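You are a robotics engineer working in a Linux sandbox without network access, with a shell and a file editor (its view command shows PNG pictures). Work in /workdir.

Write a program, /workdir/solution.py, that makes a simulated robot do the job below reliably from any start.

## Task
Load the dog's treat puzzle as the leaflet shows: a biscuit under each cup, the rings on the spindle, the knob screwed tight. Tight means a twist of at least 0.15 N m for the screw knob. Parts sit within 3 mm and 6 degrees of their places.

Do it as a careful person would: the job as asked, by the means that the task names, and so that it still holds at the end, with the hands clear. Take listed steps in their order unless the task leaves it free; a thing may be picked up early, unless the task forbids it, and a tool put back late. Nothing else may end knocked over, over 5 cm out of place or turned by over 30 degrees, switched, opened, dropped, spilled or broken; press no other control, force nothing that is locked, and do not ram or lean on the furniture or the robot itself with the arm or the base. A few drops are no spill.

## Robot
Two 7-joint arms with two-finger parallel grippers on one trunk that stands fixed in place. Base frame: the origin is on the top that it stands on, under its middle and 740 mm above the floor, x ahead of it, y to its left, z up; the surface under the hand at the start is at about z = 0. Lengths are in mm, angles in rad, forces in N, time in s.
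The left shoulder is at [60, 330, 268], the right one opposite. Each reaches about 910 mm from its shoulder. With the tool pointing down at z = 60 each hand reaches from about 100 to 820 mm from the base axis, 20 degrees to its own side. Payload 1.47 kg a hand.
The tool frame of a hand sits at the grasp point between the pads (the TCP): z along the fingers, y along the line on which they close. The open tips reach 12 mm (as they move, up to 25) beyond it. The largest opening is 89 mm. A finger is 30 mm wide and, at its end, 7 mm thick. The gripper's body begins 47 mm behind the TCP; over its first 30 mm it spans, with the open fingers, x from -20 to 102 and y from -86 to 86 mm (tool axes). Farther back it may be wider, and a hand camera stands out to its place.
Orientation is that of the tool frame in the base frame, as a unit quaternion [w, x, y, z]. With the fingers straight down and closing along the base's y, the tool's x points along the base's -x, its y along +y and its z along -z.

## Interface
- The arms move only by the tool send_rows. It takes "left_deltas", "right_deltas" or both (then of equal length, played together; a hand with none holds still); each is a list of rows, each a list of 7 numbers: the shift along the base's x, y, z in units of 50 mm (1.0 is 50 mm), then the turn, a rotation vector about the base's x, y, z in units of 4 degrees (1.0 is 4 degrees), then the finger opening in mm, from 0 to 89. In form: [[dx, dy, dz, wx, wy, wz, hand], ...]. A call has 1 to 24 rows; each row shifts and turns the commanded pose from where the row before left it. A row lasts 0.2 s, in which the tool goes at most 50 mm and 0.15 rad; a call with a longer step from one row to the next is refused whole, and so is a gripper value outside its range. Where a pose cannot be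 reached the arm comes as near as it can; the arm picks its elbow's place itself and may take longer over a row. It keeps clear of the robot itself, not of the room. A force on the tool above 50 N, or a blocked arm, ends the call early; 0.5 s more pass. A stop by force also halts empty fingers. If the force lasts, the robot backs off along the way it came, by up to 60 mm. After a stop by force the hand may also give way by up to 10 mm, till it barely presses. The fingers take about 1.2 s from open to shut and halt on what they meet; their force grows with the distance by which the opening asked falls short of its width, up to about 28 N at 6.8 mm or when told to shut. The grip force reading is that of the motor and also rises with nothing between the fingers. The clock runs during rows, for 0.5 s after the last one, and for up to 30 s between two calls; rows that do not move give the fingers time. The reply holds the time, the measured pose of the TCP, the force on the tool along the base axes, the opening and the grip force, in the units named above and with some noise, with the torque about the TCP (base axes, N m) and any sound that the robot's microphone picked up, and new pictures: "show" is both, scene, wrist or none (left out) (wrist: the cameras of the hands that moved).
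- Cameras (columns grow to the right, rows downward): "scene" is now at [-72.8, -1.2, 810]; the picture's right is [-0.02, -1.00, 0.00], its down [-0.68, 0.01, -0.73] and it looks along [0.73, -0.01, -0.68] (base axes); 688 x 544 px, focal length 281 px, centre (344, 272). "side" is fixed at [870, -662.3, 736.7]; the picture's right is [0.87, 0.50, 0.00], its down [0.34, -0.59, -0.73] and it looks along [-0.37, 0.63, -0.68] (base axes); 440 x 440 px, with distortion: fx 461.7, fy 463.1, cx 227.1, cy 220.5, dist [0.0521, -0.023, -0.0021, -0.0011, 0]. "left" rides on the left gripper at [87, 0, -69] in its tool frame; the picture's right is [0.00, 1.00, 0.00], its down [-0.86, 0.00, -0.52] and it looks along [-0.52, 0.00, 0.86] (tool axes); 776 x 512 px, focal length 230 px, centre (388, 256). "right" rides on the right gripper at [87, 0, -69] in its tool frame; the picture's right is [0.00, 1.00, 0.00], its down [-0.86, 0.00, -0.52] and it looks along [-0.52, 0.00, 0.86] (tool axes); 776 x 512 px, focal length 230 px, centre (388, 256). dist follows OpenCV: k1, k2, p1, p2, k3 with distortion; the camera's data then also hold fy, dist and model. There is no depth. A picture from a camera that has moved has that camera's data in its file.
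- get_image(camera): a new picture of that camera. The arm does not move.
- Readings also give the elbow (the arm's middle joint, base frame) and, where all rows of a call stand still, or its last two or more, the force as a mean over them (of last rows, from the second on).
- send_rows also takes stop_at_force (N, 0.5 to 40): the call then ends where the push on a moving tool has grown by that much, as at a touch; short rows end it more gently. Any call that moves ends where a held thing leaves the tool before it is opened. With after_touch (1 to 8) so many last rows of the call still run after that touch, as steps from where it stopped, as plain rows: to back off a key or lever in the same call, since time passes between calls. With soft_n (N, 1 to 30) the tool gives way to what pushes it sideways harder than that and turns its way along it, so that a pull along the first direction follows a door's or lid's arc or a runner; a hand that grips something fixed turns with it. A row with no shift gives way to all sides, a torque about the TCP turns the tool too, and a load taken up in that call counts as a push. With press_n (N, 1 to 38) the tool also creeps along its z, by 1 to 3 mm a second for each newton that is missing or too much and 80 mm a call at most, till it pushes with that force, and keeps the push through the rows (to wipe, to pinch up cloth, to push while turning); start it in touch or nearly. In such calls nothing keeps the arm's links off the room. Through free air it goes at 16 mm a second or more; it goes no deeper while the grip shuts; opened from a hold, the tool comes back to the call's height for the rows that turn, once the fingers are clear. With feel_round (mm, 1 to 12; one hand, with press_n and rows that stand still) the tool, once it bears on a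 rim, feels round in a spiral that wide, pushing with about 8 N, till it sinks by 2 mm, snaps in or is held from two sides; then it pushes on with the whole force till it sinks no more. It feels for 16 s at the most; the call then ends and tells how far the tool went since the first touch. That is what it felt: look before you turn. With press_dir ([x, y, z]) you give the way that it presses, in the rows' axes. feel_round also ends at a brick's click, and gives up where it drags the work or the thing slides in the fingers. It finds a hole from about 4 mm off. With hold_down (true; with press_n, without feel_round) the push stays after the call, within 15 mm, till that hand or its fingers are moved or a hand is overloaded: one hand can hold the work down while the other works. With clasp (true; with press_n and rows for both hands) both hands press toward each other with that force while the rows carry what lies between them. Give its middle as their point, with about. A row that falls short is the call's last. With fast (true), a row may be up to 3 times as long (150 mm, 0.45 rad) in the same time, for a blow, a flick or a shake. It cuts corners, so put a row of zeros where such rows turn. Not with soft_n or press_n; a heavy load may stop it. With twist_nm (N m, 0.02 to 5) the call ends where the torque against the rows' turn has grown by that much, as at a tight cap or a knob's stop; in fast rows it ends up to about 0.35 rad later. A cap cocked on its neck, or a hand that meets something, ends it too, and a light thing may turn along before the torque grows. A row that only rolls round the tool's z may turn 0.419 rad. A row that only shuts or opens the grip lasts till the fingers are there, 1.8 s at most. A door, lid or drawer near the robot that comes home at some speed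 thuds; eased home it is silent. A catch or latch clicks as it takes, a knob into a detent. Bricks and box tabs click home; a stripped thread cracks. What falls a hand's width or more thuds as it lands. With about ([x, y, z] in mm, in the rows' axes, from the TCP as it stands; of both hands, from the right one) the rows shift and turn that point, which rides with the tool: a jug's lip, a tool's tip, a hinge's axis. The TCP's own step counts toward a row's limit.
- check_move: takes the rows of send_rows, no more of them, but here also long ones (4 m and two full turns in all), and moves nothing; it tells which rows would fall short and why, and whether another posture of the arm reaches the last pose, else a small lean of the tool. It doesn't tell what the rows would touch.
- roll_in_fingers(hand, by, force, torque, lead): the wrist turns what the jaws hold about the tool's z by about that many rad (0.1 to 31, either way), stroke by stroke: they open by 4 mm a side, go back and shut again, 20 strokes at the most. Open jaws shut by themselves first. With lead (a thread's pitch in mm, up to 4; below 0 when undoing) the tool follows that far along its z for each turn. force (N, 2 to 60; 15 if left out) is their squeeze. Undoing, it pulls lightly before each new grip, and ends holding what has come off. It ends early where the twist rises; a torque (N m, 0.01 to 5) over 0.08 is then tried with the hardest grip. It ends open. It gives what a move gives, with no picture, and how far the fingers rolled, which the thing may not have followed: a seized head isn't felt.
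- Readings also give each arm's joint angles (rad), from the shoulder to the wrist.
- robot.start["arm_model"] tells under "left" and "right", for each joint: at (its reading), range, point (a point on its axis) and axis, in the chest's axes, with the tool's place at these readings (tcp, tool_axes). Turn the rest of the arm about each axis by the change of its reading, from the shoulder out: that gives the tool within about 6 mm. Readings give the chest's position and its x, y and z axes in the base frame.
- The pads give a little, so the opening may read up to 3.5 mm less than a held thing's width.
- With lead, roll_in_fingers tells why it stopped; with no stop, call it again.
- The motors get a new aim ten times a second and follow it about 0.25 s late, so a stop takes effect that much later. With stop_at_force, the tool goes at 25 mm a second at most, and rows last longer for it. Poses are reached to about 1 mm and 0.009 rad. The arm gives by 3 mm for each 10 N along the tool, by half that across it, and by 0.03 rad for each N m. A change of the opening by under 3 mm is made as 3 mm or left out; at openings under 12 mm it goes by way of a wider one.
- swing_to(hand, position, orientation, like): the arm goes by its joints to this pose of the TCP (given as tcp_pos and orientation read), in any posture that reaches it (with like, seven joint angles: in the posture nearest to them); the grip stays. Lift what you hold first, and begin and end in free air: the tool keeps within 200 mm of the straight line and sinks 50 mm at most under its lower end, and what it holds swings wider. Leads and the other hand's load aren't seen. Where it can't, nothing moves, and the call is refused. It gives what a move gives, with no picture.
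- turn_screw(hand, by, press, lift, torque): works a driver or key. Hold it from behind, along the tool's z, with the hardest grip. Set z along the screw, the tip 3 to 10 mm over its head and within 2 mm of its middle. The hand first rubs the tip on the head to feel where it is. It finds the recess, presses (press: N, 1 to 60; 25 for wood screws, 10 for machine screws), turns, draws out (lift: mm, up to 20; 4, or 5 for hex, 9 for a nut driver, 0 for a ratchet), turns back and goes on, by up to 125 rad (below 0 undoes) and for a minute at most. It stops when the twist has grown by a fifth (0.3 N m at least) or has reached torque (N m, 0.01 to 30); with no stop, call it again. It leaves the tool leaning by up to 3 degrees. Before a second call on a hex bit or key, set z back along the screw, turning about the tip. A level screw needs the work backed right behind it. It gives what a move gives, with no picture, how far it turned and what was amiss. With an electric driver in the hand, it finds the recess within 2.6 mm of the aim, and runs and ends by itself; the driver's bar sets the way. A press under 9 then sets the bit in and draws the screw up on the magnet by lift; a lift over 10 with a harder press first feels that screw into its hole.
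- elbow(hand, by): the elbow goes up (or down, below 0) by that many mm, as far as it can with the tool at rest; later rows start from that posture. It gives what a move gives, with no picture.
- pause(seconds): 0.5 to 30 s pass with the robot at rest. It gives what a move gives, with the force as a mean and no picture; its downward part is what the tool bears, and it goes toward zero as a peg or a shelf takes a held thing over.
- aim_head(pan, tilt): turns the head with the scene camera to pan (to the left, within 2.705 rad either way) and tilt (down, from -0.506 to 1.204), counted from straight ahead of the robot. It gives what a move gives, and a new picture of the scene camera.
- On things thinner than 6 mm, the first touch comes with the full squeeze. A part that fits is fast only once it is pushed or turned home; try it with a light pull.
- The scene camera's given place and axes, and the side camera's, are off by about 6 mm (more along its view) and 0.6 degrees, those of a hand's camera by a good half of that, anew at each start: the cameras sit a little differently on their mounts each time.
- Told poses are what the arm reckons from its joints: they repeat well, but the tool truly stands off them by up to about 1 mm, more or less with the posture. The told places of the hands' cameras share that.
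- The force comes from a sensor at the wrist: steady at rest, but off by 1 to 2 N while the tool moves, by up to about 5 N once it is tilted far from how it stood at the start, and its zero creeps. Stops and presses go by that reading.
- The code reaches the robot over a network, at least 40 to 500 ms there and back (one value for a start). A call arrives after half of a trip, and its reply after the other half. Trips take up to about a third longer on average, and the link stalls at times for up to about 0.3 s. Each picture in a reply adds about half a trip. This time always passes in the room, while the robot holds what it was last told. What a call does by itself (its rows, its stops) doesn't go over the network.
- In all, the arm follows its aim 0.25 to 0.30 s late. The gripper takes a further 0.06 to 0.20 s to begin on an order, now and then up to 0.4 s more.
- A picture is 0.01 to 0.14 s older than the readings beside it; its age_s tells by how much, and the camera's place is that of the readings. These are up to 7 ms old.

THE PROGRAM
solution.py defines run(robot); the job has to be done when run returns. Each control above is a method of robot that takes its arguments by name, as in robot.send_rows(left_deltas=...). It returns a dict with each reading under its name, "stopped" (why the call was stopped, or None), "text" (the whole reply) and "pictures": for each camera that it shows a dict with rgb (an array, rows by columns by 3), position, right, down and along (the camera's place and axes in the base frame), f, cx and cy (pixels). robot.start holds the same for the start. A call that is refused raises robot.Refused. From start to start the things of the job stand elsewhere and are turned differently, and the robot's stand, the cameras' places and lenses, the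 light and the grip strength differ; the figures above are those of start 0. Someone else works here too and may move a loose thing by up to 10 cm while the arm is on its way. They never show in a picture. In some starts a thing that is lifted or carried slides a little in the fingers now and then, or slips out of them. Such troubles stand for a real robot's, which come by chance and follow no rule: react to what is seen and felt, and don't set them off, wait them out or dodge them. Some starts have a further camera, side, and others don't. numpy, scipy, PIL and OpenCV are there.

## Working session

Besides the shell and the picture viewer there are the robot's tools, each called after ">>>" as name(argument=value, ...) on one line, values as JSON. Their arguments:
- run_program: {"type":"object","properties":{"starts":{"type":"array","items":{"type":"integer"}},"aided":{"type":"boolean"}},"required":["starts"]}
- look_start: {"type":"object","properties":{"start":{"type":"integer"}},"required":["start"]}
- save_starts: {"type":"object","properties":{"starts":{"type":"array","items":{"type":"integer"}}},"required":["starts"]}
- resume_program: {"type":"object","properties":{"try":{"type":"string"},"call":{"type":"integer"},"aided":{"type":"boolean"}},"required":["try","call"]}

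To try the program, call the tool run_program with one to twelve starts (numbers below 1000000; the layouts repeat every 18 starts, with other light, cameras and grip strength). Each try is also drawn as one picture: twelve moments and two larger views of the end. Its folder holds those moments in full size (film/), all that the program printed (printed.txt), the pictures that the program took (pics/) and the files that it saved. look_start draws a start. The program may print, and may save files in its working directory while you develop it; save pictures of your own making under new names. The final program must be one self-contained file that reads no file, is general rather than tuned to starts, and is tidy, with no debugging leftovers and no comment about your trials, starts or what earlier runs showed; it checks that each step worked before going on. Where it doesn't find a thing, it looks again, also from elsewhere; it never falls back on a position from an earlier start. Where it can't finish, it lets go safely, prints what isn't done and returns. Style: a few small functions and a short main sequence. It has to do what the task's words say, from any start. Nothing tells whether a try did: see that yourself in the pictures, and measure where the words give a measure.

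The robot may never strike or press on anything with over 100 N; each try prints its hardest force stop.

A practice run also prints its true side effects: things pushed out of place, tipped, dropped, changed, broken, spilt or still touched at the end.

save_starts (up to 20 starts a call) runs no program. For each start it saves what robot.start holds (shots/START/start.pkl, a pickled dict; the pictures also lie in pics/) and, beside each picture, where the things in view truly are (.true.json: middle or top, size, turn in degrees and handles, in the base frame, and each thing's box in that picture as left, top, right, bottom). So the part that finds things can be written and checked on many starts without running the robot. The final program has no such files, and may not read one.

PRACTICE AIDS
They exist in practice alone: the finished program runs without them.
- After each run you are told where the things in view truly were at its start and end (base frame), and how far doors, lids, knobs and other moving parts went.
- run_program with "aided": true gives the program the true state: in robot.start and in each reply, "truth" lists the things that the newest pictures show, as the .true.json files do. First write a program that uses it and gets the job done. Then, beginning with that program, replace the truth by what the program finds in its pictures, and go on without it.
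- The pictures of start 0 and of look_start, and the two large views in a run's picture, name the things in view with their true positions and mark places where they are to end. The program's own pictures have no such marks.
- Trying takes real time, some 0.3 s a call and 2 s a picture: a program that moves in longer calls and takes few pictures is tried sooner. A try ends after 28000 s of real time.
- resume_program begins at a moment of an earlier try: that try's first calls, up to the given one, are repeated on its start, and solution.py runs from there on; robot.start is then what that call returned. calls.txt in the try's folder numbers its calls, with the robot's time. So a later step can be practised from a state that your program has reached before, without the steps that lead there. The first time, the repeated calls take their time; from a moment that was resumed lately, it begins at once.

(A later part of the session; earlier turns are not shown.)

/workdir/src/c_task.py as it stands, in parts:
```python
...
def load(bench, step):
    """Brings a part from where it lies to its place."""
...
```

>>> run_program(starts=[9,3,11,7,12,1,8,13,14,15,16,17], aided=true)

```text
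start 9: the program ran to its end; ended at 893 s after 389 calls; force stops 0; side effects: none; picture: runs/016_start9/film.png
truly, at the start (base frame, mm): puzzle board middle [473.0, -93.0, 46.0], turned 171.0 degrees; marrow biscuit middle [532.0, -428.0, 14.0], turned 93.0 degrees; red puzzle cup middle [426.0, 89.0, 24.0], turned 172.0 degrees; marrow biscuit middle [529.0, -378.0, 14.0], turned 93.0 degrees; yellow puzzle cup middle [467.0, 241.0, 28.0], turned 114.0 degrees; marrow biscuit middle [526.0, -329.0, 14.0], turned 93.0 degrees; green puzzle cup middle [462.0, 306.0, 28.0], turned 79.0 degrees; marrow biscuit middle [523.0, -279.0, 14.0], turned 93.0 degrees; blue puzzle cup middle [455.0, 369.0, 28.0], turned 119.0 degrees; ring biscuit middle [458.0, -398.0, 10.0], turned 93.0 degrees; chew ring middle [456.0, 163.0, 10.0], turned 8.0 degrees; ring biscuit middle [453.0, -318.0, 10.0], turned 93.0 degrees; chew ring middle [541.0, 273.0, 10.0], turned 94.0 degrees; screw knob middle [535.0, 359.0, 18.0], turned 94.0 degrees; treat tray middle [487.0, -356.0, 7.0], turned 93.0 degrees; leaflet middle [197.0, -62.0, 133.0], turned 89.0 degrees
truly, at the end (base frame, mm): puzzle board middle [472.0, -93.0, 46.0], turned 171.0 degrees; marrow biscuit middle [382.0, -36.0, 31.0], turned 129.0 degrees; red puzzle cup middle [563.0, -151.0, 45.0], turned 148.0 degrees; marrow biscuit middle [576.0, -67.0, 31.0], turned 159.0 degrees; yellow puzzle cup middle [369.0, -118.0, 45.0], turned 81.0 degrees; marrow biscuit middle [369.0, -118.0, 31.0], turned 129.0 degrees; green puzzle cup middle [576.0, -68.0, 45.0], turned 51.0 degrees; marrow biscuit middle [562.0, -150.0, 31.0], turned 114.0 degrees; blue puzzle cup middle [380.0, -36.0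, 45.0], turned 99.0 degrees; ring biscuit middle [473.0, -93.0, 33.0], turned 129.0 degrees; chew ring middle [473.0, -93.0, 45.0], turned -90.0 degrees; ring biscuit middle [473.0, -93.0, 57.0], turned 111.0 degrees; chew ring middle [473.0, -94.0, 69.0], turned 60.0 degrees; screw knob middle [472.0, -93.0, 89.0], turned 19.0 degrees; treat tray middle [487.0, -356.0, 7.0], turned 93.0 degrees; parts tray middle [504.0, 277.0, 7.0], turned 94.0 degrees
truly, parts that move: iron heat dial turns from 0 (shut) to 270 (open) degrees: 0 at the start, 0 to 0 on the way, 0 at the end
The puzzle is loaded and its knob is tight.

start 3: the program ran to its end; ended at 992 s after 408 calls; force stops 0; side effects: none; picture: runs/016_start3/film.png
truly, at the start (base frame, mm): puzzle board middle [480.0, -24.0, 46.0], turned -160.0 degrees; marrow biscuit middle [472.0, -426.0, 14.0], turned 74.0 degrees; red puzzle cup middle [432.0, 157.0, 28.0], turned -169.0 degrees; marrow biscuit middle [486.0, -378.0, 14.0], turned 74.0 degrees; yellow puzzle cup middle [437.0, 241.0, 28.0], turned 106.0 degrees; marrow biscuit middle [501.0, -330.0, 14.0], turned 74.0 degrees; green puzzle cup middle [442.0, 306.0, 28.0], turned 71.0 degrees; marrow biscuit middle [515.0, -282.0, 14.0], turned 74.0 degrees; blue puzzle cup middle [444.0, 370.0, 28.0], turned 111.0 degrees; ring biscuit middle [413.0, -372.0, 10.0], turned 74.0 degrees; chew ring middle [519.0, 160.0, 10.0], turned 131.0 degrees; ring biscuit middle [436.0, -295.0, 10.0], turned 74.0 degrees; chew ring middle [515.0, 263.0, 10.0], turned 86.0 degrees; screw knob middle [521.0, 349.0, 18.0], turned 86.0 degrees; treat tray middle [455.0, -343.0, 7.0], turned 74.0 degrees; leaflet middle [192.0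, -65.0, 133.0], turned 91.0 degrees
truly, at the end (base frame, mm): puzzle board middle [479.0, -23.0, 46.0], turned -159.0 degrees; marrow biscuit middle [373.0, -18.0, 31.0], turned 139.0 degrees; red puzzle cup middle [585.0, -28.0, 45.0], turned -177.0 degrees; marrow biscuit middle [555.0, 50.0, 31.0], turned 80.0 degrees; yellow puzzle cup middle [402.0, -98.0, 45.0], turned 20.0 degrees; marrow biscuit middle [402.0, -98.0, 31.0], turned 79.0 degrees; green puzzle cup middle [556.0, 51.0, 45.0], turned 21.0 degrees; marrow biscuit middle [586.0, -28.0, 31.0], turned 139.0 degrees; blue puzzle cup middle [371.0, -17.0, 45.0], turned 57.0 degrees; ring biscuit middle [479.0, -23.0, 33.0], turned 124.0 degrees; chew ring middle [479.0, -24.0, 45.0], turned 152.0 degrees; ring biscuit middle [478.0, -23.0, 57.0], turned 110.0 degrees; chew ring middle [479.0, -24.0, 69.0], turned 51.0 degrees; screw knob middle [479.0, -23.0, 89.0], turned 34.0 degrees; treat tray middle [455.0, -343.0, 7.0], turned 74.0 degrees; parts tray middle [479.0, 272.0, 7.0], turned 86.0 degrees
Trying again, as the marrow biscuit is not where it was.
The puzzle is loaded and its knob is tight.

start 11: the program ran to its end; ended at 10 s after 4 calls; force stops 0; side effects: none; picture: runs/016_start11/film.png
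truly, at the start (base frame, mm): puzzle board middle [488.0, -106.0, 46.0], turned 83.0 degrees; marrow biscuit middle [585.0, -482.0, 14.0], turned 94.0 degrees; red puzzle cup middle [501.0, 127.0, 28.0], turned 91.0 degrees; marrow biscuit middle [582.0, -432.0, 14.0], turned 94.0 degrees; yellow puzzle cup middle [499.0, 192.0, 28.0], turned 111.0 degrees; marrow biscuit middle [578.0, -382.0, 14.0], turned 94.0 degrees; green puzzle cup middle [498.0, 257.0, 28.0], turned 76.0 degrees; marrow biscuit middle [575.0, -332.0, 14.0], turned 94.0 degrees; blue puzzle cup middle [494.0, 321.0, 28.0], turned 116.0 degrees; ring biscuit middle [511.0, -452.0, 10.0], turned 94.0 degrees; chew ring middle [592.0, 130.0, 10.0], turned 15.0 degrees; ring biscuit middle [505.0, -372.0, 10.0], turned 94.0 degrees; chew ring middle [574.0, 221.0, 10.0], turned 91.0 degrees; screw knob middle [572.0, 307.0, 18.0], turned 91.0 degrees; parts tray middle [538.0, 226.0, 7.0], turned 91.0 degrees; treat tray middle [540.0, -410.0, 7.0], turned 94.0 degrees
truly, at the end (base frame, mm): puzzle board middle [488.0, -106.0, 46.0], turned 83.0 degrees; marrow biscuit middle [585.0, -482.0, 14.0], turned 94.0 degrees; red puzzle cup middle [501.0, 127.0, 28.0], turned 91.0 degrees; marrow biscuit middle [582.0, -432.0, 14.0], turned 94.0 degrees; yellow puzzle cup middle [499.0, 192.0, 28.0], turned 111.0 degrees; marrow biscuit middle [578.0, -382.0, 14.0], turned 94.0 degrees; green puzzle cup middle [498.0, 257.0, 28.0], turned 76.0 degrees; marrow biscuit middle [575.0, -332.0, 14.0], turned 94.0 degrees; blue puzzle cup middle [494.0, 321.0, 28.0], turned 116.0 degrees; ring biscuit middle [511.0, -452.0, 10.0], turned 94.0 degrees; chew ring middle [592.0, 130.0, 10.0], turned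 15.0 degrees; ring biscuit middle [505.0, -372.0, 10.0], turned 94.0 degrees; chew ring middle [574.0, 221.0, 10.0], turned 91.0 degrees; screw knob middle [572.0, 307.0, 18.0], turned 91.0 degrees; treat tray middle [540.0, -410.0, 7.0], turned 94.0 degrees; parts tray middle [538.0, 226.0, 7.0], turned 91.0 degrees
Stopped, as the right arm fell short. Not done: marrow biscuit, marrow biscuit, marrow biscuit, marrow biscuit, red cup, yellow cup, green cup, blue cup, ring biscuit, chew ring, ring biscuit, chew ring, screw knob, the knob checked tight.
While clearing the hands: the right arm fell short.

start 7: the program ran to its end; ended at 992 s after 421 calls; force stops 0; side effects: none; picture: runs/016_start7/film.png
truly, at the start (base frame, mm): puzzle board middle [548.0, -98.0, 46.0], turned -10.0 degrees; marrow biscuit middle [622.0, -475.0, 14.0], turned 88.0 degrees; red puzzle cup middle [511.0, 128.0, 28.0], turned 88.0 degrees; marrow biscuit middle [624.0, -425.0, 14.0], turned 88.0 degrees; yellow puzzle cup middle [513.0, 192.0, 28.0], turned 108.0 degrees; marrow biscuit middle [626.0, -375.0, 14.0], turned 88.0 degrees; green puzzle cup middle [515.0, 257.0, 28.0], turned 73.0 degrees; marrow biscuit middle [628.0, -326.0, 14.0], turned 88.0 degrees; blue puzzle cup middle [516.0, 321.0, 28.0], turned 113.0 degrees; ring biscuit middle [551.0, -438.0, 10.0], turned 88.0 degrees; chew ring middle [587.0, 135.0, 10.0], turned 88.0 degrees; ring biscuit middle [554.0, -358.0, 10.0], turned 88.0 degrees; chew ring middle [590.0, 217.0, 10.0], turned 88.0 degrees; screw knob middle [593.0, 303.0, 18.0], turned 88.0 degrees; leaflet middle [265.0, -87.0, 133.0], turned 90.0 degrees; parts tray middle [554.0, 224.0, 7.0], turned 88.0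 degrees
truly, at the end (base frame, mm): puzzle board middle [549.0, -97.0, 46.0], turned -10.0 degrees; marrow biscuit middle [653.0, -74.0, 31.0], turned 167.0 degrees; red puzzle cup middle [460.0, -38.0, 45.0], turned 77.0 degrees; marrow biscuit middle [637.0, -155.0, 31.0], turned 108.0 degrees; yellow puzzle cup middle [653.0, -73.0, 45.0], turned 80.0 degrees; marrow biscuit middle [444.0, -119.0, 31.0], turned 123.0 degrees; green puzzle cup middle [445.0, -120.0, 45.0], turned 50.0 degrees; marrow biscuit middle [461.0, -38.0, 31.0], turned 123.0 degrees; blue puzzle cup middle [635.0, -154.0, 45.0], turned 61.0 degrees; ring biscuit middle [548.0, -98.0, 57.0], turned 54.0 degrees; chew ring middle [549.0, -97.0, 45.0], turned 26.0 degrees; ring biscuit middle [549.0, -96.0, 33.0], turned 81.0 degrees; chew ring middle [549.0, -97.0, 69.0], turned 62.0 degrees; screw knob middle [549.0, -97.0, 89.0], turned 34.0 degrees; treat tray middle [585.0, -399.0, 7.0], turned 88.0 degrees; parts tray middle [554.0, 224.0, 7.0], turned 88.0 degrees
Trying again, as the chew ring does not go in.
The puzzle is loaded and its knob is tight.

start 12: the program ran to its end; ended at 709 s after 327 calls; force stops 0; side effects: none; picture: runs/016_start12/film.png
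truly, at the start (base frame, mm): puzzle board middle [543.0, -84.0, 46.0], turned 21.0 degrees; marrow biscuit middle [593.0, -481.0, 14.0], turned 79.0 degrees; red puzzle cup middle [511.0, 125.0, 28.0], turned 91.0 degrees; marrow biscuit middle [603.0, -432.0, 14.0], turned 79.0 degrees; yellow puzzle cup middle [510.0, 190.0, 28.0], turned 111.0 degrees; marrow biscuit middle [612.0, -383.0, 14.0], turned 79.0 degrees; green puzzle cup middle [510.0, 255.0, 28.0], turned 76.0 degrees; marrow biscuit middle [622.0, -334.0, 14.0], turned 79.0 degrees; blue puzzle cup middle [507.0, 319.0, 28.0], turned 116.0 degrees; ring biscuit middle [529.0, -433.0, 10.0], turned 79.0 degrees; chew ring middle [587.0, 136.0, 10.0], turned 91.0 degrees; ring biscuit middle [544.0, -355.0, 10.0], turned 79.0 degrees; chew ring middle [586.0, 218.0, 10.0], turned 91.0 degrees; screw knob middle [585.0, 304.0, 18.0], turned 91.0 degrees; leaflet middle [253.0, -143.0, 133.0], turned 91.0 degrees; parts tray middle [550.0, 223.0, 7.0], turned 91.0 degrees
truly, at the end (base frame, mm): puzzle board middle [536.0, -83.0, 46.0], turned 21.0 degrees; marrow biscuit middle [431.0, -78.0, 31.0], turned 175.0 degrees; red puzzle cup middle [431.0, -79.0, 45.0], turned 85.0 degrees; marrow biscuit middle [614.0, -9.0, 31.0], turned 115.0 degrees; yellow puzzle cup middle [614.0, -9.0, 45.0], turned 111.0 degrees; marrow biscuit middle [644.0, -87.0, 31.0], turned 115.0 degrees; green puzzle cup middle [461.0, -157.0, 45.0], turned 21.0 degrees; marrow biscuit middle [461.0, -157.0, 31.0], turned 55.0 degrees; blue puzzle cup middle [641.0, -87.0, 45.0], turned 93.0 degrees; ring biscuit middle [537.0, -82.0, 57.0], turned 115.0 degrees; chew ring middle [536.0, -83.0, 45.0], turned 97.0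 degrees; ring biscuit middle [538.0, -82.0, 33.0], turned 112.0 degrees; chew ring middle [537.0, -82.0, 69.0], turned 52.0 degrees; screw knob middle [585.0, 303.0, 18.0], turned 91.0 degrees; treat tray middle [568.0, -400.0, 7.0], turned 79.0 degrees; parts tray middle [550.0, 223.0, 7.0], turned 91.0 degrees
truly, parts that move: iron heat dial turns from 0 (shut) to 270 (open) degrees: 0 at the start, 0 to 0 on the way, 0 at the end
Stopped, as the puzzle board is not where it was. Not done: chew ring, screw knob, the knob checked tight.

start 1: the program ran to its end; ended at 999 s after 444 calls; force stops 0; side effects: none; picture: runs/016_start1/film.png
truly, at the start (base frame, mm): puzzle board middle [483.0, -11.0, 46.0], turned -165.0 degrees; marrow biscuit middle [487.0, -419.0, 14.0], turned 75.0 degrees; red puzzle cup middle [450.0, 174.0, 28.0], turned 90.0 degrees; marrow biscuit middle [500.0, -371.0, 14.0], turned 75.0 degrees; yellow puzzle cup middle [450.0, 239.0, 28.0], turned 110.0 degrees; marrow biscuit middle [513.0, -322.0, 14.0], turned 75.0 degrees; green puzzle cup middle [450.0, 304.0, 28.0], turned 75.0 degrees; marrow biscuit middle [526.0, -274.0, 14.0], turned 75.0 degrees; blue puzzle cup middle [448.0, 368.0, 28.0], turned 115.0 degrees; ring biscuit middle [427.0, -366.0, 10.0], turned 75.0 degrees; chew ring middle [530.0, 168.0, 10.0], turned 163.0 degrees; ring biscuit middle [448.0, -289.0, 10.0], turned 75.0 degrees; chew ring middle [526.0, 266.0, 10.0], turned 90.0 degrees; screw knob middle [526.0, 352.0, 18.0], turned 90.0 degrees; treat tray middle [468.0, -336.0, 7.0], turned 75.0 degrees; leaflet middle [189.0, -7.0, 133.0], turned 86.0 degrees
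truly, at the end (base frame, mm): puzzle board middle [480.0, -11.0, 46.0], turned -163.0 degrees; marrow biscuit middle [373.0, 1.0, 31.0], turned 137.0 degrees; red puzzle cup middle [585.0, -23.0, 45.0], turned 92.0 degrees; marrow biscuit middle [563.0, 58.0, 31.0], turned 123.0 degrees; yellow puzzle cup middle [398.0, -80.0, 45.0], turned 107.0 degrees; marrow biscuit middle [398.0, -80.0, 31.0], turned 122.0 degrees; green puzzle cup middle [562.0, 58.0, 45.0], turned 77.0 degrees; marrow biscuit middle [586.0, -23.0, 31.0], turned 77.0 degrees; blue puzzle cup middle [372.0, 3.0, 45.0], turned 53.0 degrees; ring biscuit middle [479.0, -9.0, 33.0], turned 141.0 degrees; chew ring middle [479.0, -10.0, 45.0], turned -164.0 degrees; ring biscuit middle [480.0, -10.0, 57.0], turned 118.0 degrees; chew ring middle [480.0, -11.0, 69.0], turned 73.0 degrees; screw knob middle [480.0, -11.0, 89.0], turned 14.0 degrees; treat tray middle [468.0, -335.0, 7.0], turned 75.0 degrees; parts tray middle [490.0, 272.0, 7.0], turned 90.0 degrees
The puzzle is loaded and its knob is tight.

start 8: the program ran to its end; ended at 538 s after 297 calls; force stops 0; side effects: none; picture: runs/016_start8/film.png
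truly, at the start (base frame, mm): puzzle board middle [484.0, -45.0, 46.0], turned 24.0 degrees; marrow biscuit middle [549.0, -411.0, 14.0], turned 93.0 degrees; red puzzle cup middle [480.0, 177.0, 28.0], turned 88.0 degrees; marrow biscuit middle [546.0, -361.0, 14.0], turned 93.0 degrees; yellow puzzle cup middle [482.0, 242.0, 28.0], turned 108.0 degrees; marrow biscuit middle [543.0, -311.0, 14.0], turned 93.0 degrees; green puzzle cup middle [484.0, 307.0, 28.0], turned 73.0 degrees; marrow biscuit middle [540.0, -261.0, 14.0], turned 93.0 degrees; blue puzzle cup middle [484.0, 371.0, 28.0], turned 113.0 degrees; ring biscuit middle [475.0, -380.0, 10.0], turned 93.0 degrees; chew ring middle [556.0, 184.0, 10.0], turned 88.0 degrees; ring biscuit middle [470.0, -301.0, 10.0], turned 93.0 degrees; chew ring middle [559.0, 266.0, 10.0], turned 88.0 degrees; screw knob middle [561.0, 352.0, 18.0], turned 88.0 degrees; leaflet middle [193.0, -66.0, 133.0], turned 92.0 degrees; parts tray middle [523.0, 273.0, 7.0], turned 88.0 degrees
truly, at the end (base frame, mm): puzzle board middle [484.0, -45.0, 46.0], turned 24.0 degrees; marrow biscuit middle [549.0, -411.0, 14.0], turned 93.0 degrees; red puzzle cup middle [480.0, 177.0, 28.0], turned 88.0 degrees; marrow biscuit middle [544.0, -360.0, 14.0], turned 88.0 degrees; yellow puzzle cup middle [482.0, 242.0, 28.0], turned 108.0 degrees; marrow biscuit middle [558.0, 34.0, 31.0], turned 174.0 degrees; green puzzle cup middle [484.0, 307.0, 28.0], turned 73.0 degrees; marrow biscuit middle [377.0, -46.0, 31.0], turned 87.0 degrees; blue puzzle cup middle [484.0, 371.0, 28.0], turned 113.0 degrees; ring biscuit middle [475.0, -380.0, 10.0], turned 93.0 degrees; chew ring middle [556.0, 184.0, 10.0], turned 88.0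 degrees; ring biscuit middle [470.0, -301.0, 10.0], turned 93.0 degrees; chew ring middle [559.0, 266.0, 10.0], turned 88.0 degrees; screw knob middle [561.0, 352.0, 18.0], turned 88.0 degrees; treat tray middle [505.0, -339.0, 7.0], turned 93.0 degrees; parts tray middle [523.0, 273.0, 7.0], turned 88.0 degrees
Trying again, as the marrow biscuit does not go in.
Trying again, as the marrow biscuit does not go in.
Trying again, as the marrow biscuit does not go in.
Trying again, as the marrow biscuit does not go in.
Stopped, as the marrow biscuit could not be put in its place. Not done: marrow biscuit, marrow biscuit, marrow biscuit, red cup, yellow cup, green cup, blue cup, ring biscuit, chew ring, ring biscuit, chew ring, screw knob, the knob checked tight.

start 13: the program ran to its end; ended at 932 s after 385 calls; force stops 0; side effects: none; picture: runs/016_start13/film.png
truly, at the start (base frame, mm): puzzle board middle [457.0, -99.0, 46.0], turned -1.0 degrees; marrow biscuit middle [558.0, -411.0, 14.0], turned 87.0 degrees; red puzzle cup middle [567.0, 86.0, 24.0], turned -37.0 degrees; marrow biscuit middle [560.0, -361.0, 14.0], turned 87.0 degrees; yellow puzzle cup middle [450.0, 239.0, 28.0], turned 110.0 degrees; marrow biscuit middle [562.0, -311.0, 14.0], turned 87.0 degrees; green puzzle cup middle [450.0, 304.0, 28.0], turned 75.0 degrees; marrow biscuit middle [564.0, -261.0, 14.0], turned 87.0 degrees; blue puzzle cup middle [448.0, 368.0, 28.0], turned 115.0 degrees; ring biscuit middle [487.0, -373.0, 10.0], turned 87.0 degrees; chew ring middle [526.0, 184.0, 10.0], turned 90.0 degrees; ring biscuit middle [491.0, -293.0, 10.0], turned 87.0 degrees; chew ring middle [526.0, 266.0, 10.0], turned 90.0 degrees; screw knob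 middle [526.0, 352.0, 18.0], turned 90.0 degrees; leaflet middle [190.0, -50.0, 133.0], turned 90.0 degrees; treat tray middle [521.0, -334.0, 7.0], turned 87.0 degrees
truly, at the end (base frame, mm): puzzle board middle [456.0, -99.0, 46.0], turned 0.0 degrees; marrow biscuit middle [554.0, -142.0, 31.0], turned 117.0 degrees; red puzzle cup middle [359.0, -55.0, 45.0], turned -67.0 degrees; marrow biscuit middle [358.0, -139.0, 31.0], turned 132.0 degrees; yellow puzzle cup middle [554.0, -57.0, 45.0], turned 90.0 degrees; marrow biscuit middle [555.0, -59.0, 31.0], turned 72.0 degrees; green puzzle cup middle [358.0, -139.0, 45.0], turned -1.0 degrees; marrow biscuit middle [359.0, -56.0, 31.0], turned 87.0 degrees; blue puzzle cup middle [552.0, -140.0, 45.0], turned 71.0 degrees; ring biscuit middle [456.0, -99.0, 33.0], turned 116.0 degrees; chew ring middle [457.0, -99.0, 45.0], turned 89.0 degrees; ring biscuit middle [456.0, -99.0, 57.0], turned 116.0 degrees; chew ring middle [456.0, -99.0, 69.0], turned 44.0 degrees; screw knob middle [456.0, -99.0, 89.0], turned 24.0 degrees; treat tray middle [522.0, -333.0, 7.0], turned 87.0 degrees; parts tray middle [490.0, 272.0, 7.0], turned 90.0 degrees
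The puzzle is loaded and its knob is tight.

start 14: the program ran to its end; ended at 1125 s after 416 calls; force stops 0; side effects: none; picture: runs/016_start14/film.png
truly, at the start (base frame, mm): puzzle board middle [546.0, -105.0, 46.0], turned -13.0 degrees; marrow biscuit middle [592.0, -464.0, 14.0], turned 109.0 degrees; red puzzle cup middle [500.0, 124.0, 28.0], turned 90.0 degrees; marrow biscuit middle [576.0, -416.0, 14.0], turned 109.0 degrees; yellow puzzle cup middle [500.0, 189.0, 28.0], turned 110.0 degrees; marrow biscuit middle [560.0, -369.0, 14.0], turned 109.0 degrees; green puzzle cup middle [500.0, 254.0, 28.0], turned 75.0 degrees; marrow biscuit middle [544.0, -322.0, 14.0], turned 109.0 degrees; blue puzzle cup middle [498.0, 318.0, 28.0], turned 115.0 degrees; ring biscuit middle [513.0, -454.0, 10.0], turned 109.0 degrees; chew ring middle [576.0, 134.0, 10.0], turned 90.0 degrees; ring biscuit middle [487.0, -378.0, 10.0], turned 109.0 degrees; chew ring middle [576.0, 216.0, 10.0], turned 90.0 degrees; screw knob middle [576.0, 302.0, 18.0], turned 90.0 degrees; leaflet middle [256.0, -140.0, 133.0], turned 91.0 degrees; treat tray middle [530.0, -405.0, 7.0], turned 109.0 degrees
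truly, at the end (base frame, mm): puzzle board middle [549.0, -102.0, 46.0], turned -12.0 degrees; marrow biscuit middle [636.0, -164.0, 31.0], turned 158.0 degrees; red puzzle cup middle [462.0, -42.0, 45.0], turned 94.0 degrees; marrow biscuit middle [445.0, -124.0, 31.0], turned 172.0 degrees; yellow puzzle cup middle [654.0, -81.0, 45.0], turned 78.0 degrees; marrow biscuit middle [654.0, -82.0, 31.0], turned 157.0 degrees; green puzzle cup middle [444.0, -123.0, 45.0], turned 48.0 degrees; marrow biscuit middle [461.0, -41.0, 31.0], turned 172.0 degrees; blue puzzle cup middle [635.0, -162.0, 45.0], turned 61.0 degrees; ring biscuit middle [549.0, -103.0, 57.0], turned 130.0 degrees; chew ring middle [549.0, -102.0, 45.0], turned 48.0 degrees; ring biscuit middle [549.0, -102.0, 33.0], turned 143.0 degrees; chew ring middle [548.0, -102.0, 69.0], turned 38.0 degrees; screw knob middle [549.0, -102.0, 89.0], turned 10.0 degrees; treat tray middle [531.0, -405.0, 7.0], turned 109.0 degrees; parts tray middle [540.0, 222.0, 7.0], turned 90.0 degrees
truly, parts that move: iron heat dial turns from 0 (shut) to 270 (open) degrees: 0 at the start, 0 to 0 on the way, 0 at the end
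Trying again, as the chew ring is not where it was.
The puzzle is loaded and its knob is tight.

start 15: the program ran to its end; ended at 1068 s after 411 calls; force stops 0; side effects: none; picture: runs/016_start15/film.png
truly, at the start (base frame, mm): puzzle board middle [525.0, -42.0, 46.0], turned 83.0 degrees; marrow biscuit middle [579.0, -419.0, 14.0], turned 107.0 degrees; red puzzle cup middle [494.0, 175.0, 28.0], turned 90.0 degrees; marrow biscuit middle [564.0, -371.0, 14.0], turned 107.0 degrees; yellow puzzle cup middle [493.0, 240.0, 28.0], turned 110.0 degrees; marrow biscuit middle [550.0, -323.0, 14.0], turned 107.0 degrees; green puzzle cup middle [493.0, 305.0, 28.0], turned 75.0 degrees; marrow biscuit middle [536.0, -275.0, 14.0], turned 107.0 degrees; blue puzzle cup middle [491.0, 369.0, 28.0], turned 115.0 degrees; ring biscuit middle [500.0, -406.0, 10.0], turned 107.0 degrees; chew ring middle [570.0, 185.0, 10.0], turned 90.0 degrees; ring biscuit middle [477.0, -329.0, 10.0], turned 107.0 degrees; chew ring middle [569.0, 267.0, 10.0], turned 90.0 degrees; screw knob middle [569.0, 353.0, 18.0], turned 90.0 degrees; leaflet middle [244.0, -128.0, 133.0], turned 93.0 degrees; treat tray middle [519.0, -358.0, 7.0], turned 107.0 degrees
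truly, at the end (base frame, mm): puzzle board middle [525.0, -42.0, 46.0], turned 83.0 degrees; marrow biscuit middle [578.0, 51.0, 31.0], turned 130.0 degrees; red puzzle cup middle [471.0, -134.0, 45.0], turned 39.0 degrees; marrow biscuit middle [555.0, -144.0, 31.0], turned 160.0 degrees; yellow puzzle cup middle [495.0, 60.0, 45.0], turned 84.0 degrees; marrow biscuit middle [495.0, 60.0, 31.0], turned -170.0 degrees; green puzzle cup middle [555.0, -145.0, 45.0], turned 24.0 degrees; marrow biscuit middle [471.0, -135.0, 31.0], turned 160.0 degrees; blue puzzle cup middle [576.0, 50.0, 45.0], turned 83.0 degrees; ring biscuit middle [525.0, -42.0, 33.0], turned 144.0 degrees; chew ring middle [525.0, -43.0, 45.0], turned 82.0 degrees; ring biscuit middle [525.0, -42.0, 57.0], turned 127.0 degrees; chew ring middle [525.0, -43.0, 69.0], turned 50.0 degrees; screw knob middle [525.0, -42.0, 89.0], turned 48.0 degrees; treat tray middle [519.0, -358.0, 7.0], turned 107.0 degrees; parts tray middle [533.0, 273.0, 7.0], turned 90.0 degrees
The puzzle is loaded and its knob is tight.

start 16: the program ran to its end; ended at 1199 s after 505 calls; force stops 0; side effects: none; picture: runs/016_start16/film.png
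truly, at the start (base frame, mm): puzzle board middle [477.0, -57.0, 46.0], turned 34.0 degrees; marrow biscuit middle [577.0, -428.0, 14.0], turned 93.0 degrees; red puzzle cup middle [450.0, 174.0, 28.0], turned 90.0 degrees; marrow biscuit middle [574.0, -379.0, 14.0], turned 93.0 degrees; yellow puzzle cup middle [450.0, 239.0, 28.0], turned 110.0 degrees; marrow biscuit middle [571.0, -329.0, 14.0], turned 93.0 degrees; green puzzle cup middle [450.0, 304.0, 28.0], turned 75.0 degrees; marrow biscuit middle [568.0, -279.0, 14.0], turned 93.0 degrees; blue puzzle cup middle [448.0, 368.0, 28.0], turned 115.0 degrees; ring biscuit middle [503.0, -398.0, 10.0], turned 93.0 degrees; chew ring middle [526.0, 184.0, 10.0], turned 90.0 degrees; ring biscuit middle [498.0, -318.0, 10.0], turned 93.0 degrees; chew ring middle [526.0, 266.0, 10.0], turned 90.0 degrees; screw knob middle [526.0, 352.0, 18.0], turned 90.0 degrees; parts tray middle [490.0, 272.0, 7.0], turned 90.0 degrees; treat tray middle [533.0, -356.0, 7.0], turned 93.0 degrees
truly, at the end (base frame, mm): puzzle board middle [477.0, -57.0, 46.0], turned 35.0 degrees; marrow biscuit middle [419.0, -148.0, 31.0], turned 173.0 degrees; red puzzle cup middle [373.0, -79.0, 45.0], turned 80.0 degrees; marrow biscuit middle [582.0, -37.0, 31.0], turned 129.0 degrees; yellow puzzle cup middle [534.0, 33.0, 45.0], turned 124.0 degrees; marrow biscuit middle [534.0, 32.0, 31.0], turned 128.0 degrees; green puzzle cup middle [421.0, -148.0, 45.0], turned 35.0 degrees; marrow biscuit middle [373.0, -78.0, 31.0], turned 128.0 degrees; blue puzzle cup middle [579.0, -37.0, 45.0], turned 107.0 degrees; ring biscuit middle [477.0, -57.0, 33.0], turned 129.0 degrees; chew ring middle [477.0, -58.0, 45.0], turned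 96.0 degrees; ring biscuit middle [476.0, -56.0, 57.0], turned 128.0 degrees; chew ring middle [478.0, -58.0, 69.0], turned 50.0 degrees; screw knob middle [477.0, -57.0, 89.0], turned 26.0 degrees; treat tray middle [533.0, -356.0, 7.0], turned 93.0 degrees; parts tray middle [490.0, 272.0, 7.0], turned 90.0 degrees
Trying again, as the fingers missed the marrow biscuit.
Trying again, as the fingers missed the marrow biscuit.
Trying again, as the fingers missed the marrow biscuit.
Trying again, as the fingers missed the ring biscuit.
The puzzle is loaded and its knob is tight.

start 17: the program ran to its end; ended at 1099 s after 407 calls; force stops 0; side effects: none; picture: runs/016_start17/film.png
truly, at the start (base frame, mm): puzzle board middle [549.0, -65.0, 46.0], turned 0.0 degrees; marrow biscuit middle [567.0, -465.0, 14.0], turned 68.0 degrees; red puzzle cup middle [489.0, 50.0, 24.0], turned 64.0 degrees; marrow biscuit middle [586.0, -419.0, 14.0], turned 68.0 degrees; yellow puzzle cup middle [500.0, 189.0, 28.0], turned 110.0 degrees; marrow biscuit middle [605.0, -373.0, 14.0], turned 68.0 degrees; green puzzle cup middle [500.0, 254.0, 28.0], turned 75.0 degrees; marrow biscuit middle [624.0, -326.0, 14.0], turned 68.0 degrees; blue puzzle cup middle [498.0, 318.0, 28.0], turned 115.0 degrees; ring biscuit middle [514.0, -405.0, 10.0], turned 68.0 degrees; chew ring middle [576.0, 134.0, 10.0], turned 90.0 degrees; ring biscuit middle [544.0, -331.0, 10.0], turned 68.0 degrees; chew ring middle [576.0, 216.0, 10.0], turned 90.0 degrees; screw knob middle [576.0, 302.0, 18.0], turned 90.0 degrees; treat tray middle [559.0, -381.0, 7.0], turned 68.0 degrees; leaflet middle [246.0, -132.0, 133.0], turned 99.0 degrees
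truly, at the end (base frame, mm): puzzle board middle [549.0, -66.0, 46.0], turned 0.0 degrees; marrow biscuit middle [452.0, -23.0, 31.0], turned 82.0 degrees; red puzzle cup middle [451.0, -24.0, 45.0], turned 93.0 degrees; marrow biscuit middle [647.0, -25.0, 31.0], turned 72.0 degrees; yellow puzzle cup middle [646.0, -25.0, 45.0], turned 90.0 degrees; marrow biscuit middle [645.0, -108.0, 31.0], turned 100.0 degrees; green puzzle cup middle [450.0, -108.0, 45.0], turned 60.0 degrees; marrow biscuit middle [450.0, -107.0, 31.0], turned 67.0 degrees; blue puzzle cup middle [644.0, -108.0, 45.0], turned 72.0 degrees; ring biscuit middle [550.0, -66.0, 33.0], turned 114.0 degrees; chew ring middle [549.0, -66.0, 45.0], turned 96.0 degrees; ring biscuit middle [550.0, -66.0, 57.0], turned 98.0 degrees; chew ring middle [549.0, -67.0, 69.0], turned 60.0 degrees; screw knob middle [549.0, -66.0, 89.0], turned 26.0 degrees; treat tray middle [559.0, -381.0, 7.0], turned 68.0 degrees; parts tray middle [540.0, 222.0, 7.0], turned 90.0 degrees
truly, parts that move: iron heat dial turns from 0 (shut) to 270 (open) degrees: 0 at the start, 0 to 0 on the way, 0 at the end
Trying again, as the marrow biscuit has slipped out.
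Trying again, as the blue cup is not where it was.
The puzzle is loaded and its knob is tight.
```

```bash
cd /workdir; echo == 11; cat runs/016_start11/log.txt runs/016_start11/calls.txt| cut -c1-200; python3 -c "
import pickle;s=pickle.load(open('shots/11/start.pkl','rb'));print({k:v for k,v in s.items() if k.startswith('right') or k.startswith('left') or 'chest' in k}); print(s['arm_model']['right']['point'][0])"; echo == 8; grep -A60 'STEP marrow biscuit (98 42' runs/016_start8/log.txt | grep -vE 'calib|   board' | cut -c1-190 | head -75
```

```text
== 11
END 8.70
1 3.0 s send_rows
2 3.9 s send_rows
3 8.7 s send_rows
4 9.8 s send_rows
{'left_tcp_pos': [455.4, 80.7, 247.4], 'left_orientation': [-0.001, 0.001, 1.0, 0.001], 'left_contact_force': [0.1, -0.1, 0.1], 'left_moment': [0.01, 0.02, 0.0], 'left_width': 88.8, 'left_grasp_force': 0.0, 'left_joint angles': [0.494, -0.017, 0.068, 2.005, 0.002, 1.157, -2.581], 'left_elbow': [99.8, 303.9, 562.0], 'right_tcp_pos': [444.3, -334.0, 273.1], 'right_orientation': [0.0, 0.001, 1.0, 0.0], 'right_contact_force': [0.1, 0.0, 0.0], 'right_moment': [0.0, 0.01, 0.0], 'right_width': 88.8, 'right_grasp_force': 0.1, 'right_joint angles': [1.187, -0.628, -0.956, 2.199, -0.511, 1.367, -2.695], 'right_elbow': [44.0, -482.9, 523.1], 'chest position': [-0.2, 0.1, 268.1], 'chest axes': [[1.0, -0.0004, 0.0], [0.0004, 1.0, 0.0], [0.0, 0.0, 1.0]]}
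[60.0, -330.0, 0.0]
== 8
STEP marrow biscuit (98 42 20.60) 0 t 118.30 j1 (0.46 0.95)
   locate (v19 v20) marrow biscuit [543.96 -311.11 3.96] moved [0.28 -0.03 -0.28] tilt 0.40 like (0.78 0.75) TRUE [-1.02 0.14 0.04] tilt 0
   tray v19 treat tray [506.60 -338.60 0.00] 0.00 0.89
  plan 0.33 right [135.00 0.00] (0.00 14.00) gap 13.49
  pre v21 [544.15 -311.12 3.86] [0.12 0.03 -0.08] like 0.72 TRUE [-1.15 0.12 0.14] tilt 0
   squeeze 17.30 19.60 5.40
  grip 19.60 5.40 [-0.18 0.00 34.28] (0.00 0.20 0.30)
   held v22 [-0.00 0.04 -0.66] [0.03 -0.66 0.00] like 0.42 0.42 w 19.60 6.30 TRUE [-0.54 0.22 -0.49] tilt 1
   off [0.79 -1.22 -53.63] [0.02 0.44 0.00]
   held v23 [0.00 -0.05 -0.47] [0.02 -0.19 0.00] like 0.44 0.44 w 19.60 5.60 TRUE [-0.85 -0.49 0.13] tilt 0
   off [-0.19 0.14 -0.42] [0.05 -0.06 0.00]
  insert gap 0.35 [0.07 -0.21 -0.35] (0.20 0.30 2.20) 19.60 5.80
   locate (v24 v25) marrow biscuit [555.98 26.37 20.09] moved [-0.59 -6.92 -0.54] tilt 19.79 like (0.00 0.58) TRUE [1.11 3.24 1.50] tilt 0
STEP marrow biscuit (98 42 20.60) 1 t 165.40 j1 (0.46 0.76)
   locate (v26 v27) marrow biscuit [546.90 -361.16 4.11] moved [-0.07 -0.30 -0.07] tilt 0.58 like (0.74 0.73) TRUE [-0.98 0.09 -0.11] tilt 0
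   tray v26 treat tray [505.90 -338.60 0.00] 0.50 0.90
  plan 0.28 right [135.00 0.00] (0.00 14.00) gap 13.70
  pre v28 [547.10 -361.06 3.98] [0.11 0.02 -0.07] like 0.70 TRUE [-1.10 0.06 0.02] tilt 0
   squeeze 17.30 19.60 5.50
  grip 19.60 5.50 [0.20 0.00 35.56] (-0.10 0.20 0.10)
   held v29 [-0.01 0.09 -1.28] [0.00 -0.33 0.00] like 0.45 0.45 w 19.60 5.50 TRUE [-1.79 0.31 -0.01] tilt 0
   off [-0.41 0.25 -53.10] [-0.07 0.10 0.00]
   stop stopped in row 14 (right hand): the force on the tool changed by as much as was asked; the [556.73 34.09 76.13] (0.00 0.10 1.40)
   held v30 [0.00 0.08 -1.00] [0.02 0.10 -0.00] like 0.42 0.42 w 19.60 5.80 TRUE [-1.79 0.18 -0.31] tilt 1
   off [-0.43 0.08 -9.93] [-0.07 0.09 0.00]
   stop stopped in row 3 (right hand): the force on the tool changed by as much as was asked; the  [556.53 33.59 76.03] (-0.10 0.10 1.10)
   held v31 [-0.00 0.47 -1.37] [0.05 -0.27 0.00] like 0.41 0.41 w 19.60 5.70 TRUE [-1.21 0.00 -0.44] tilt 1
   off [-0.11 -0.38 -9.77] [-0.08 0.12 0.00]
   stop stopped in row 3 (right hand): the force on the tool changed by as much as was asked; the  [555.53 33.09 75.53] (-0.40 0.20 0.80)
   stop stopped in row 3 (right hand): the force on the tool changed by as much as was asked; the  [556.33 33.19 75.33] (-0.20 0.20 1.40)
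  insert gap 18.99 [0.27 0.01 -18.99] (-0.20 0.20 1.40) 19.60 5.20
   held v32 [-0.00 0.25 -1.88] [0.06 0.06 0.00] like 0.40 0.40 w 19.60 5.20 TRUE [-1.72 0.03 -0.76] tilt 1
   off [0.36 0.56 -14.37] [-0.06 0.05 0.00]
   stop stopped in row 4 (right hand): the force on the tool changed by as much as was asked; the  [557.13 34.19 75.03] (-0.20 0.00 0.80)
   held v33 [0.00 0.17 -0.58] [0.01 -0.29 0.00] like 0.36 0.36 w 19.60 5.80 TRUE [-2.03 -0.32 0.49] tilt 1
   off [-0.96 -0.67 -10.71] [-0.08 0.06 -0.00]
   stop stopped in row 3 (right hand): the force on the tool changed by as much as was asked; the  [556.33 32.89 74.53] (-0.20 0.00 0.80)
   held v34 [-0.00 0.20 -0.98] [0.00 0.38 0.00] like 0.36 0.36 w 19.60 5.10 TRUE [-1.99 -0.42 -0.04] tilt 1
   off [0.84 0.43 -10.33] [-0.10 -0.43 0.00]
   stop stopped in row 3 (right hand): the force on the tool changed by as much as was asked; the  [556.73 33.69 74.13] (-0.10 0.10 0.80)
   stop stopped in row 3 (right hand): the force on the tool changed by as much as was asked; the  [557.13 33.99 74.13] (-0.10 0.30 1.00)
  insert gap 19.84 [-0.63 -0.58 -19.84] (-0.10 0.30 1.00) 19.60 5.40
   held v35 [-0.00 0.13 -1.45] [0.01 0.04 -0.00] like 0.33 0.33 w 19.60 5.60 TRUE [-1.59 -0.45 -0.46] tilt 1
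   off [-0.59 -0.30 -13.80] [-0.10 0.08 -0.00]
   stop stopped in row 3 (right hand): the force on the tool changed by as much as was asked; the  [555.83 33.09 74.03] (-0.20 0.20 0.70)
   held v36 [-0.00 0.14 -1.46] [0.02 0.06 -0.00] like 0.32 0.32 w 19.60 6.00 TRUE [-1.92 -0.40 -0.40] tilt 0
   off [0.13 0.62 -9.71] [-0.13 0.10 -0.00]
   stop stopped in row 3 (right hand): the force on the tool changed by as much as was asked; the  [556.53 34.19 74.03] (-0.10 0.10 1.00)
   held v37 [-0.00 0.21 -1.53] [0.02 0.04 -0.00] like 0.30 0.30 w 19.60 5.50 TRUE [-1.77 0.09 -0.65] tilt 0
   off [-0.39 -0.58 -11.19] [-0.16 0.16 -0.00]
   stop stopped in row 3 (right hand): the force on the tool changed by as much as was asked; the  [555.93 33.29 73.23] (-0.30 0.00 0.30)
   stop stopped in row 3 (right hand): the force on the tool changed by as much as was asked; the  [556.33 33.39 73.13] (-0.10 -0.20 0.60)
  insert gap 20.30 [0.22 0.26 -20.30] (-0.10 -0.20 0.60) 19.60 5.50
TROUBLE the marrow biscuit does not go in [555.13 33.29 76.33]
   TRUTH marrow biscuit (549.00 -411.00 14.00) 93.00 0
   TRUTH marrow biscuit (555.00 32.00 54.00) 175.00 0
   TRUTH marrow biscuit (558.00 34.00 31.00) 176.00 0
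   TRUTH marrow biscuit (377.00 -46.00 31.00) 87.00 0
   stop stopped in row 8 (right hand): the force on the tool changed by as much as was asked; the  [547.83 -361.01 36.23] (-0.30 0.20 0.40)
   locate (v38 v39) marrow biscuit [558.48 27.97 21.23] moved [1.59 -5.38 0.33] tilt 17.99 like (0.00 0.54) TRUE [-0.15 2.96 0.26] tilt 0
STEP marrow biscuit (98 42 20.60) 2 t 256.40 j1 (0.46 0.67)
   locate (v40 v41) marrow biscuit [547.26 -360.28 4.22] moved [-0.27 1.28 0.13] tilt 0.86 like (0.75 0.75) TRUE [-0.41 -0.71 -0.22] tilt 0
   tray v40 treat tray [505.90 -338.60 0.00] 0.00 0.88
  plan 0.27 right [180.00 0.00] (0.00 14.00) gap 11.09
  pre v42 [547.43 -360.37 3.81] [0.02 -0.10 -0.30] like 0.70 TRUE [-0.44 -0.63 0.19] tilt 0
   squeeze 17.30 19.60 5.80
  grip 19.60 5.80 [0.45 0.00 36.52] (-0.20 -0.10 0.40)
   held v43 [-0.00 0.01 -0.61] [0.01 -0.66 0.00] like 0.47 0.47 w 19.60 5.60 TRUE [-0.57 0.44 0.12] tilt 0
   off [-0.49 -0.08 -53.11] [0.02 -0.17 -0.00]
   stop stopped in row 14 (right hand): the force on the tool changed by as much as was asked; the [556.23 32.99 76.83] (-0.30 0.10 0.70)
   held v44 [-0.00 0.21 -0.83] [0.05 -0.11 -0.00] like 0.42 0.42 w 19.60 6.10 TRUE [-0.24 -0.10 -0.51] tilt 0
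   off [-0.28 0.24 -9.76] [-0.10 0.26 -0.00]
   stop stopped in row 3 (right hand): the force on the tool changed by as much as was asked; the  [556.53 33.79 76.63] (0.10 -0.10 0.70)
   held v45 [-0.00 0.38 -1.16] [0.04 -0.14 -0.00] like 0.39 0.39 w 19.60 5.70 TRUE [-0.98 -0.58 -0.79] tilt 1
   off [-0.26 -0.76 -9.42] [-0.10 0.25 -0.00]
```

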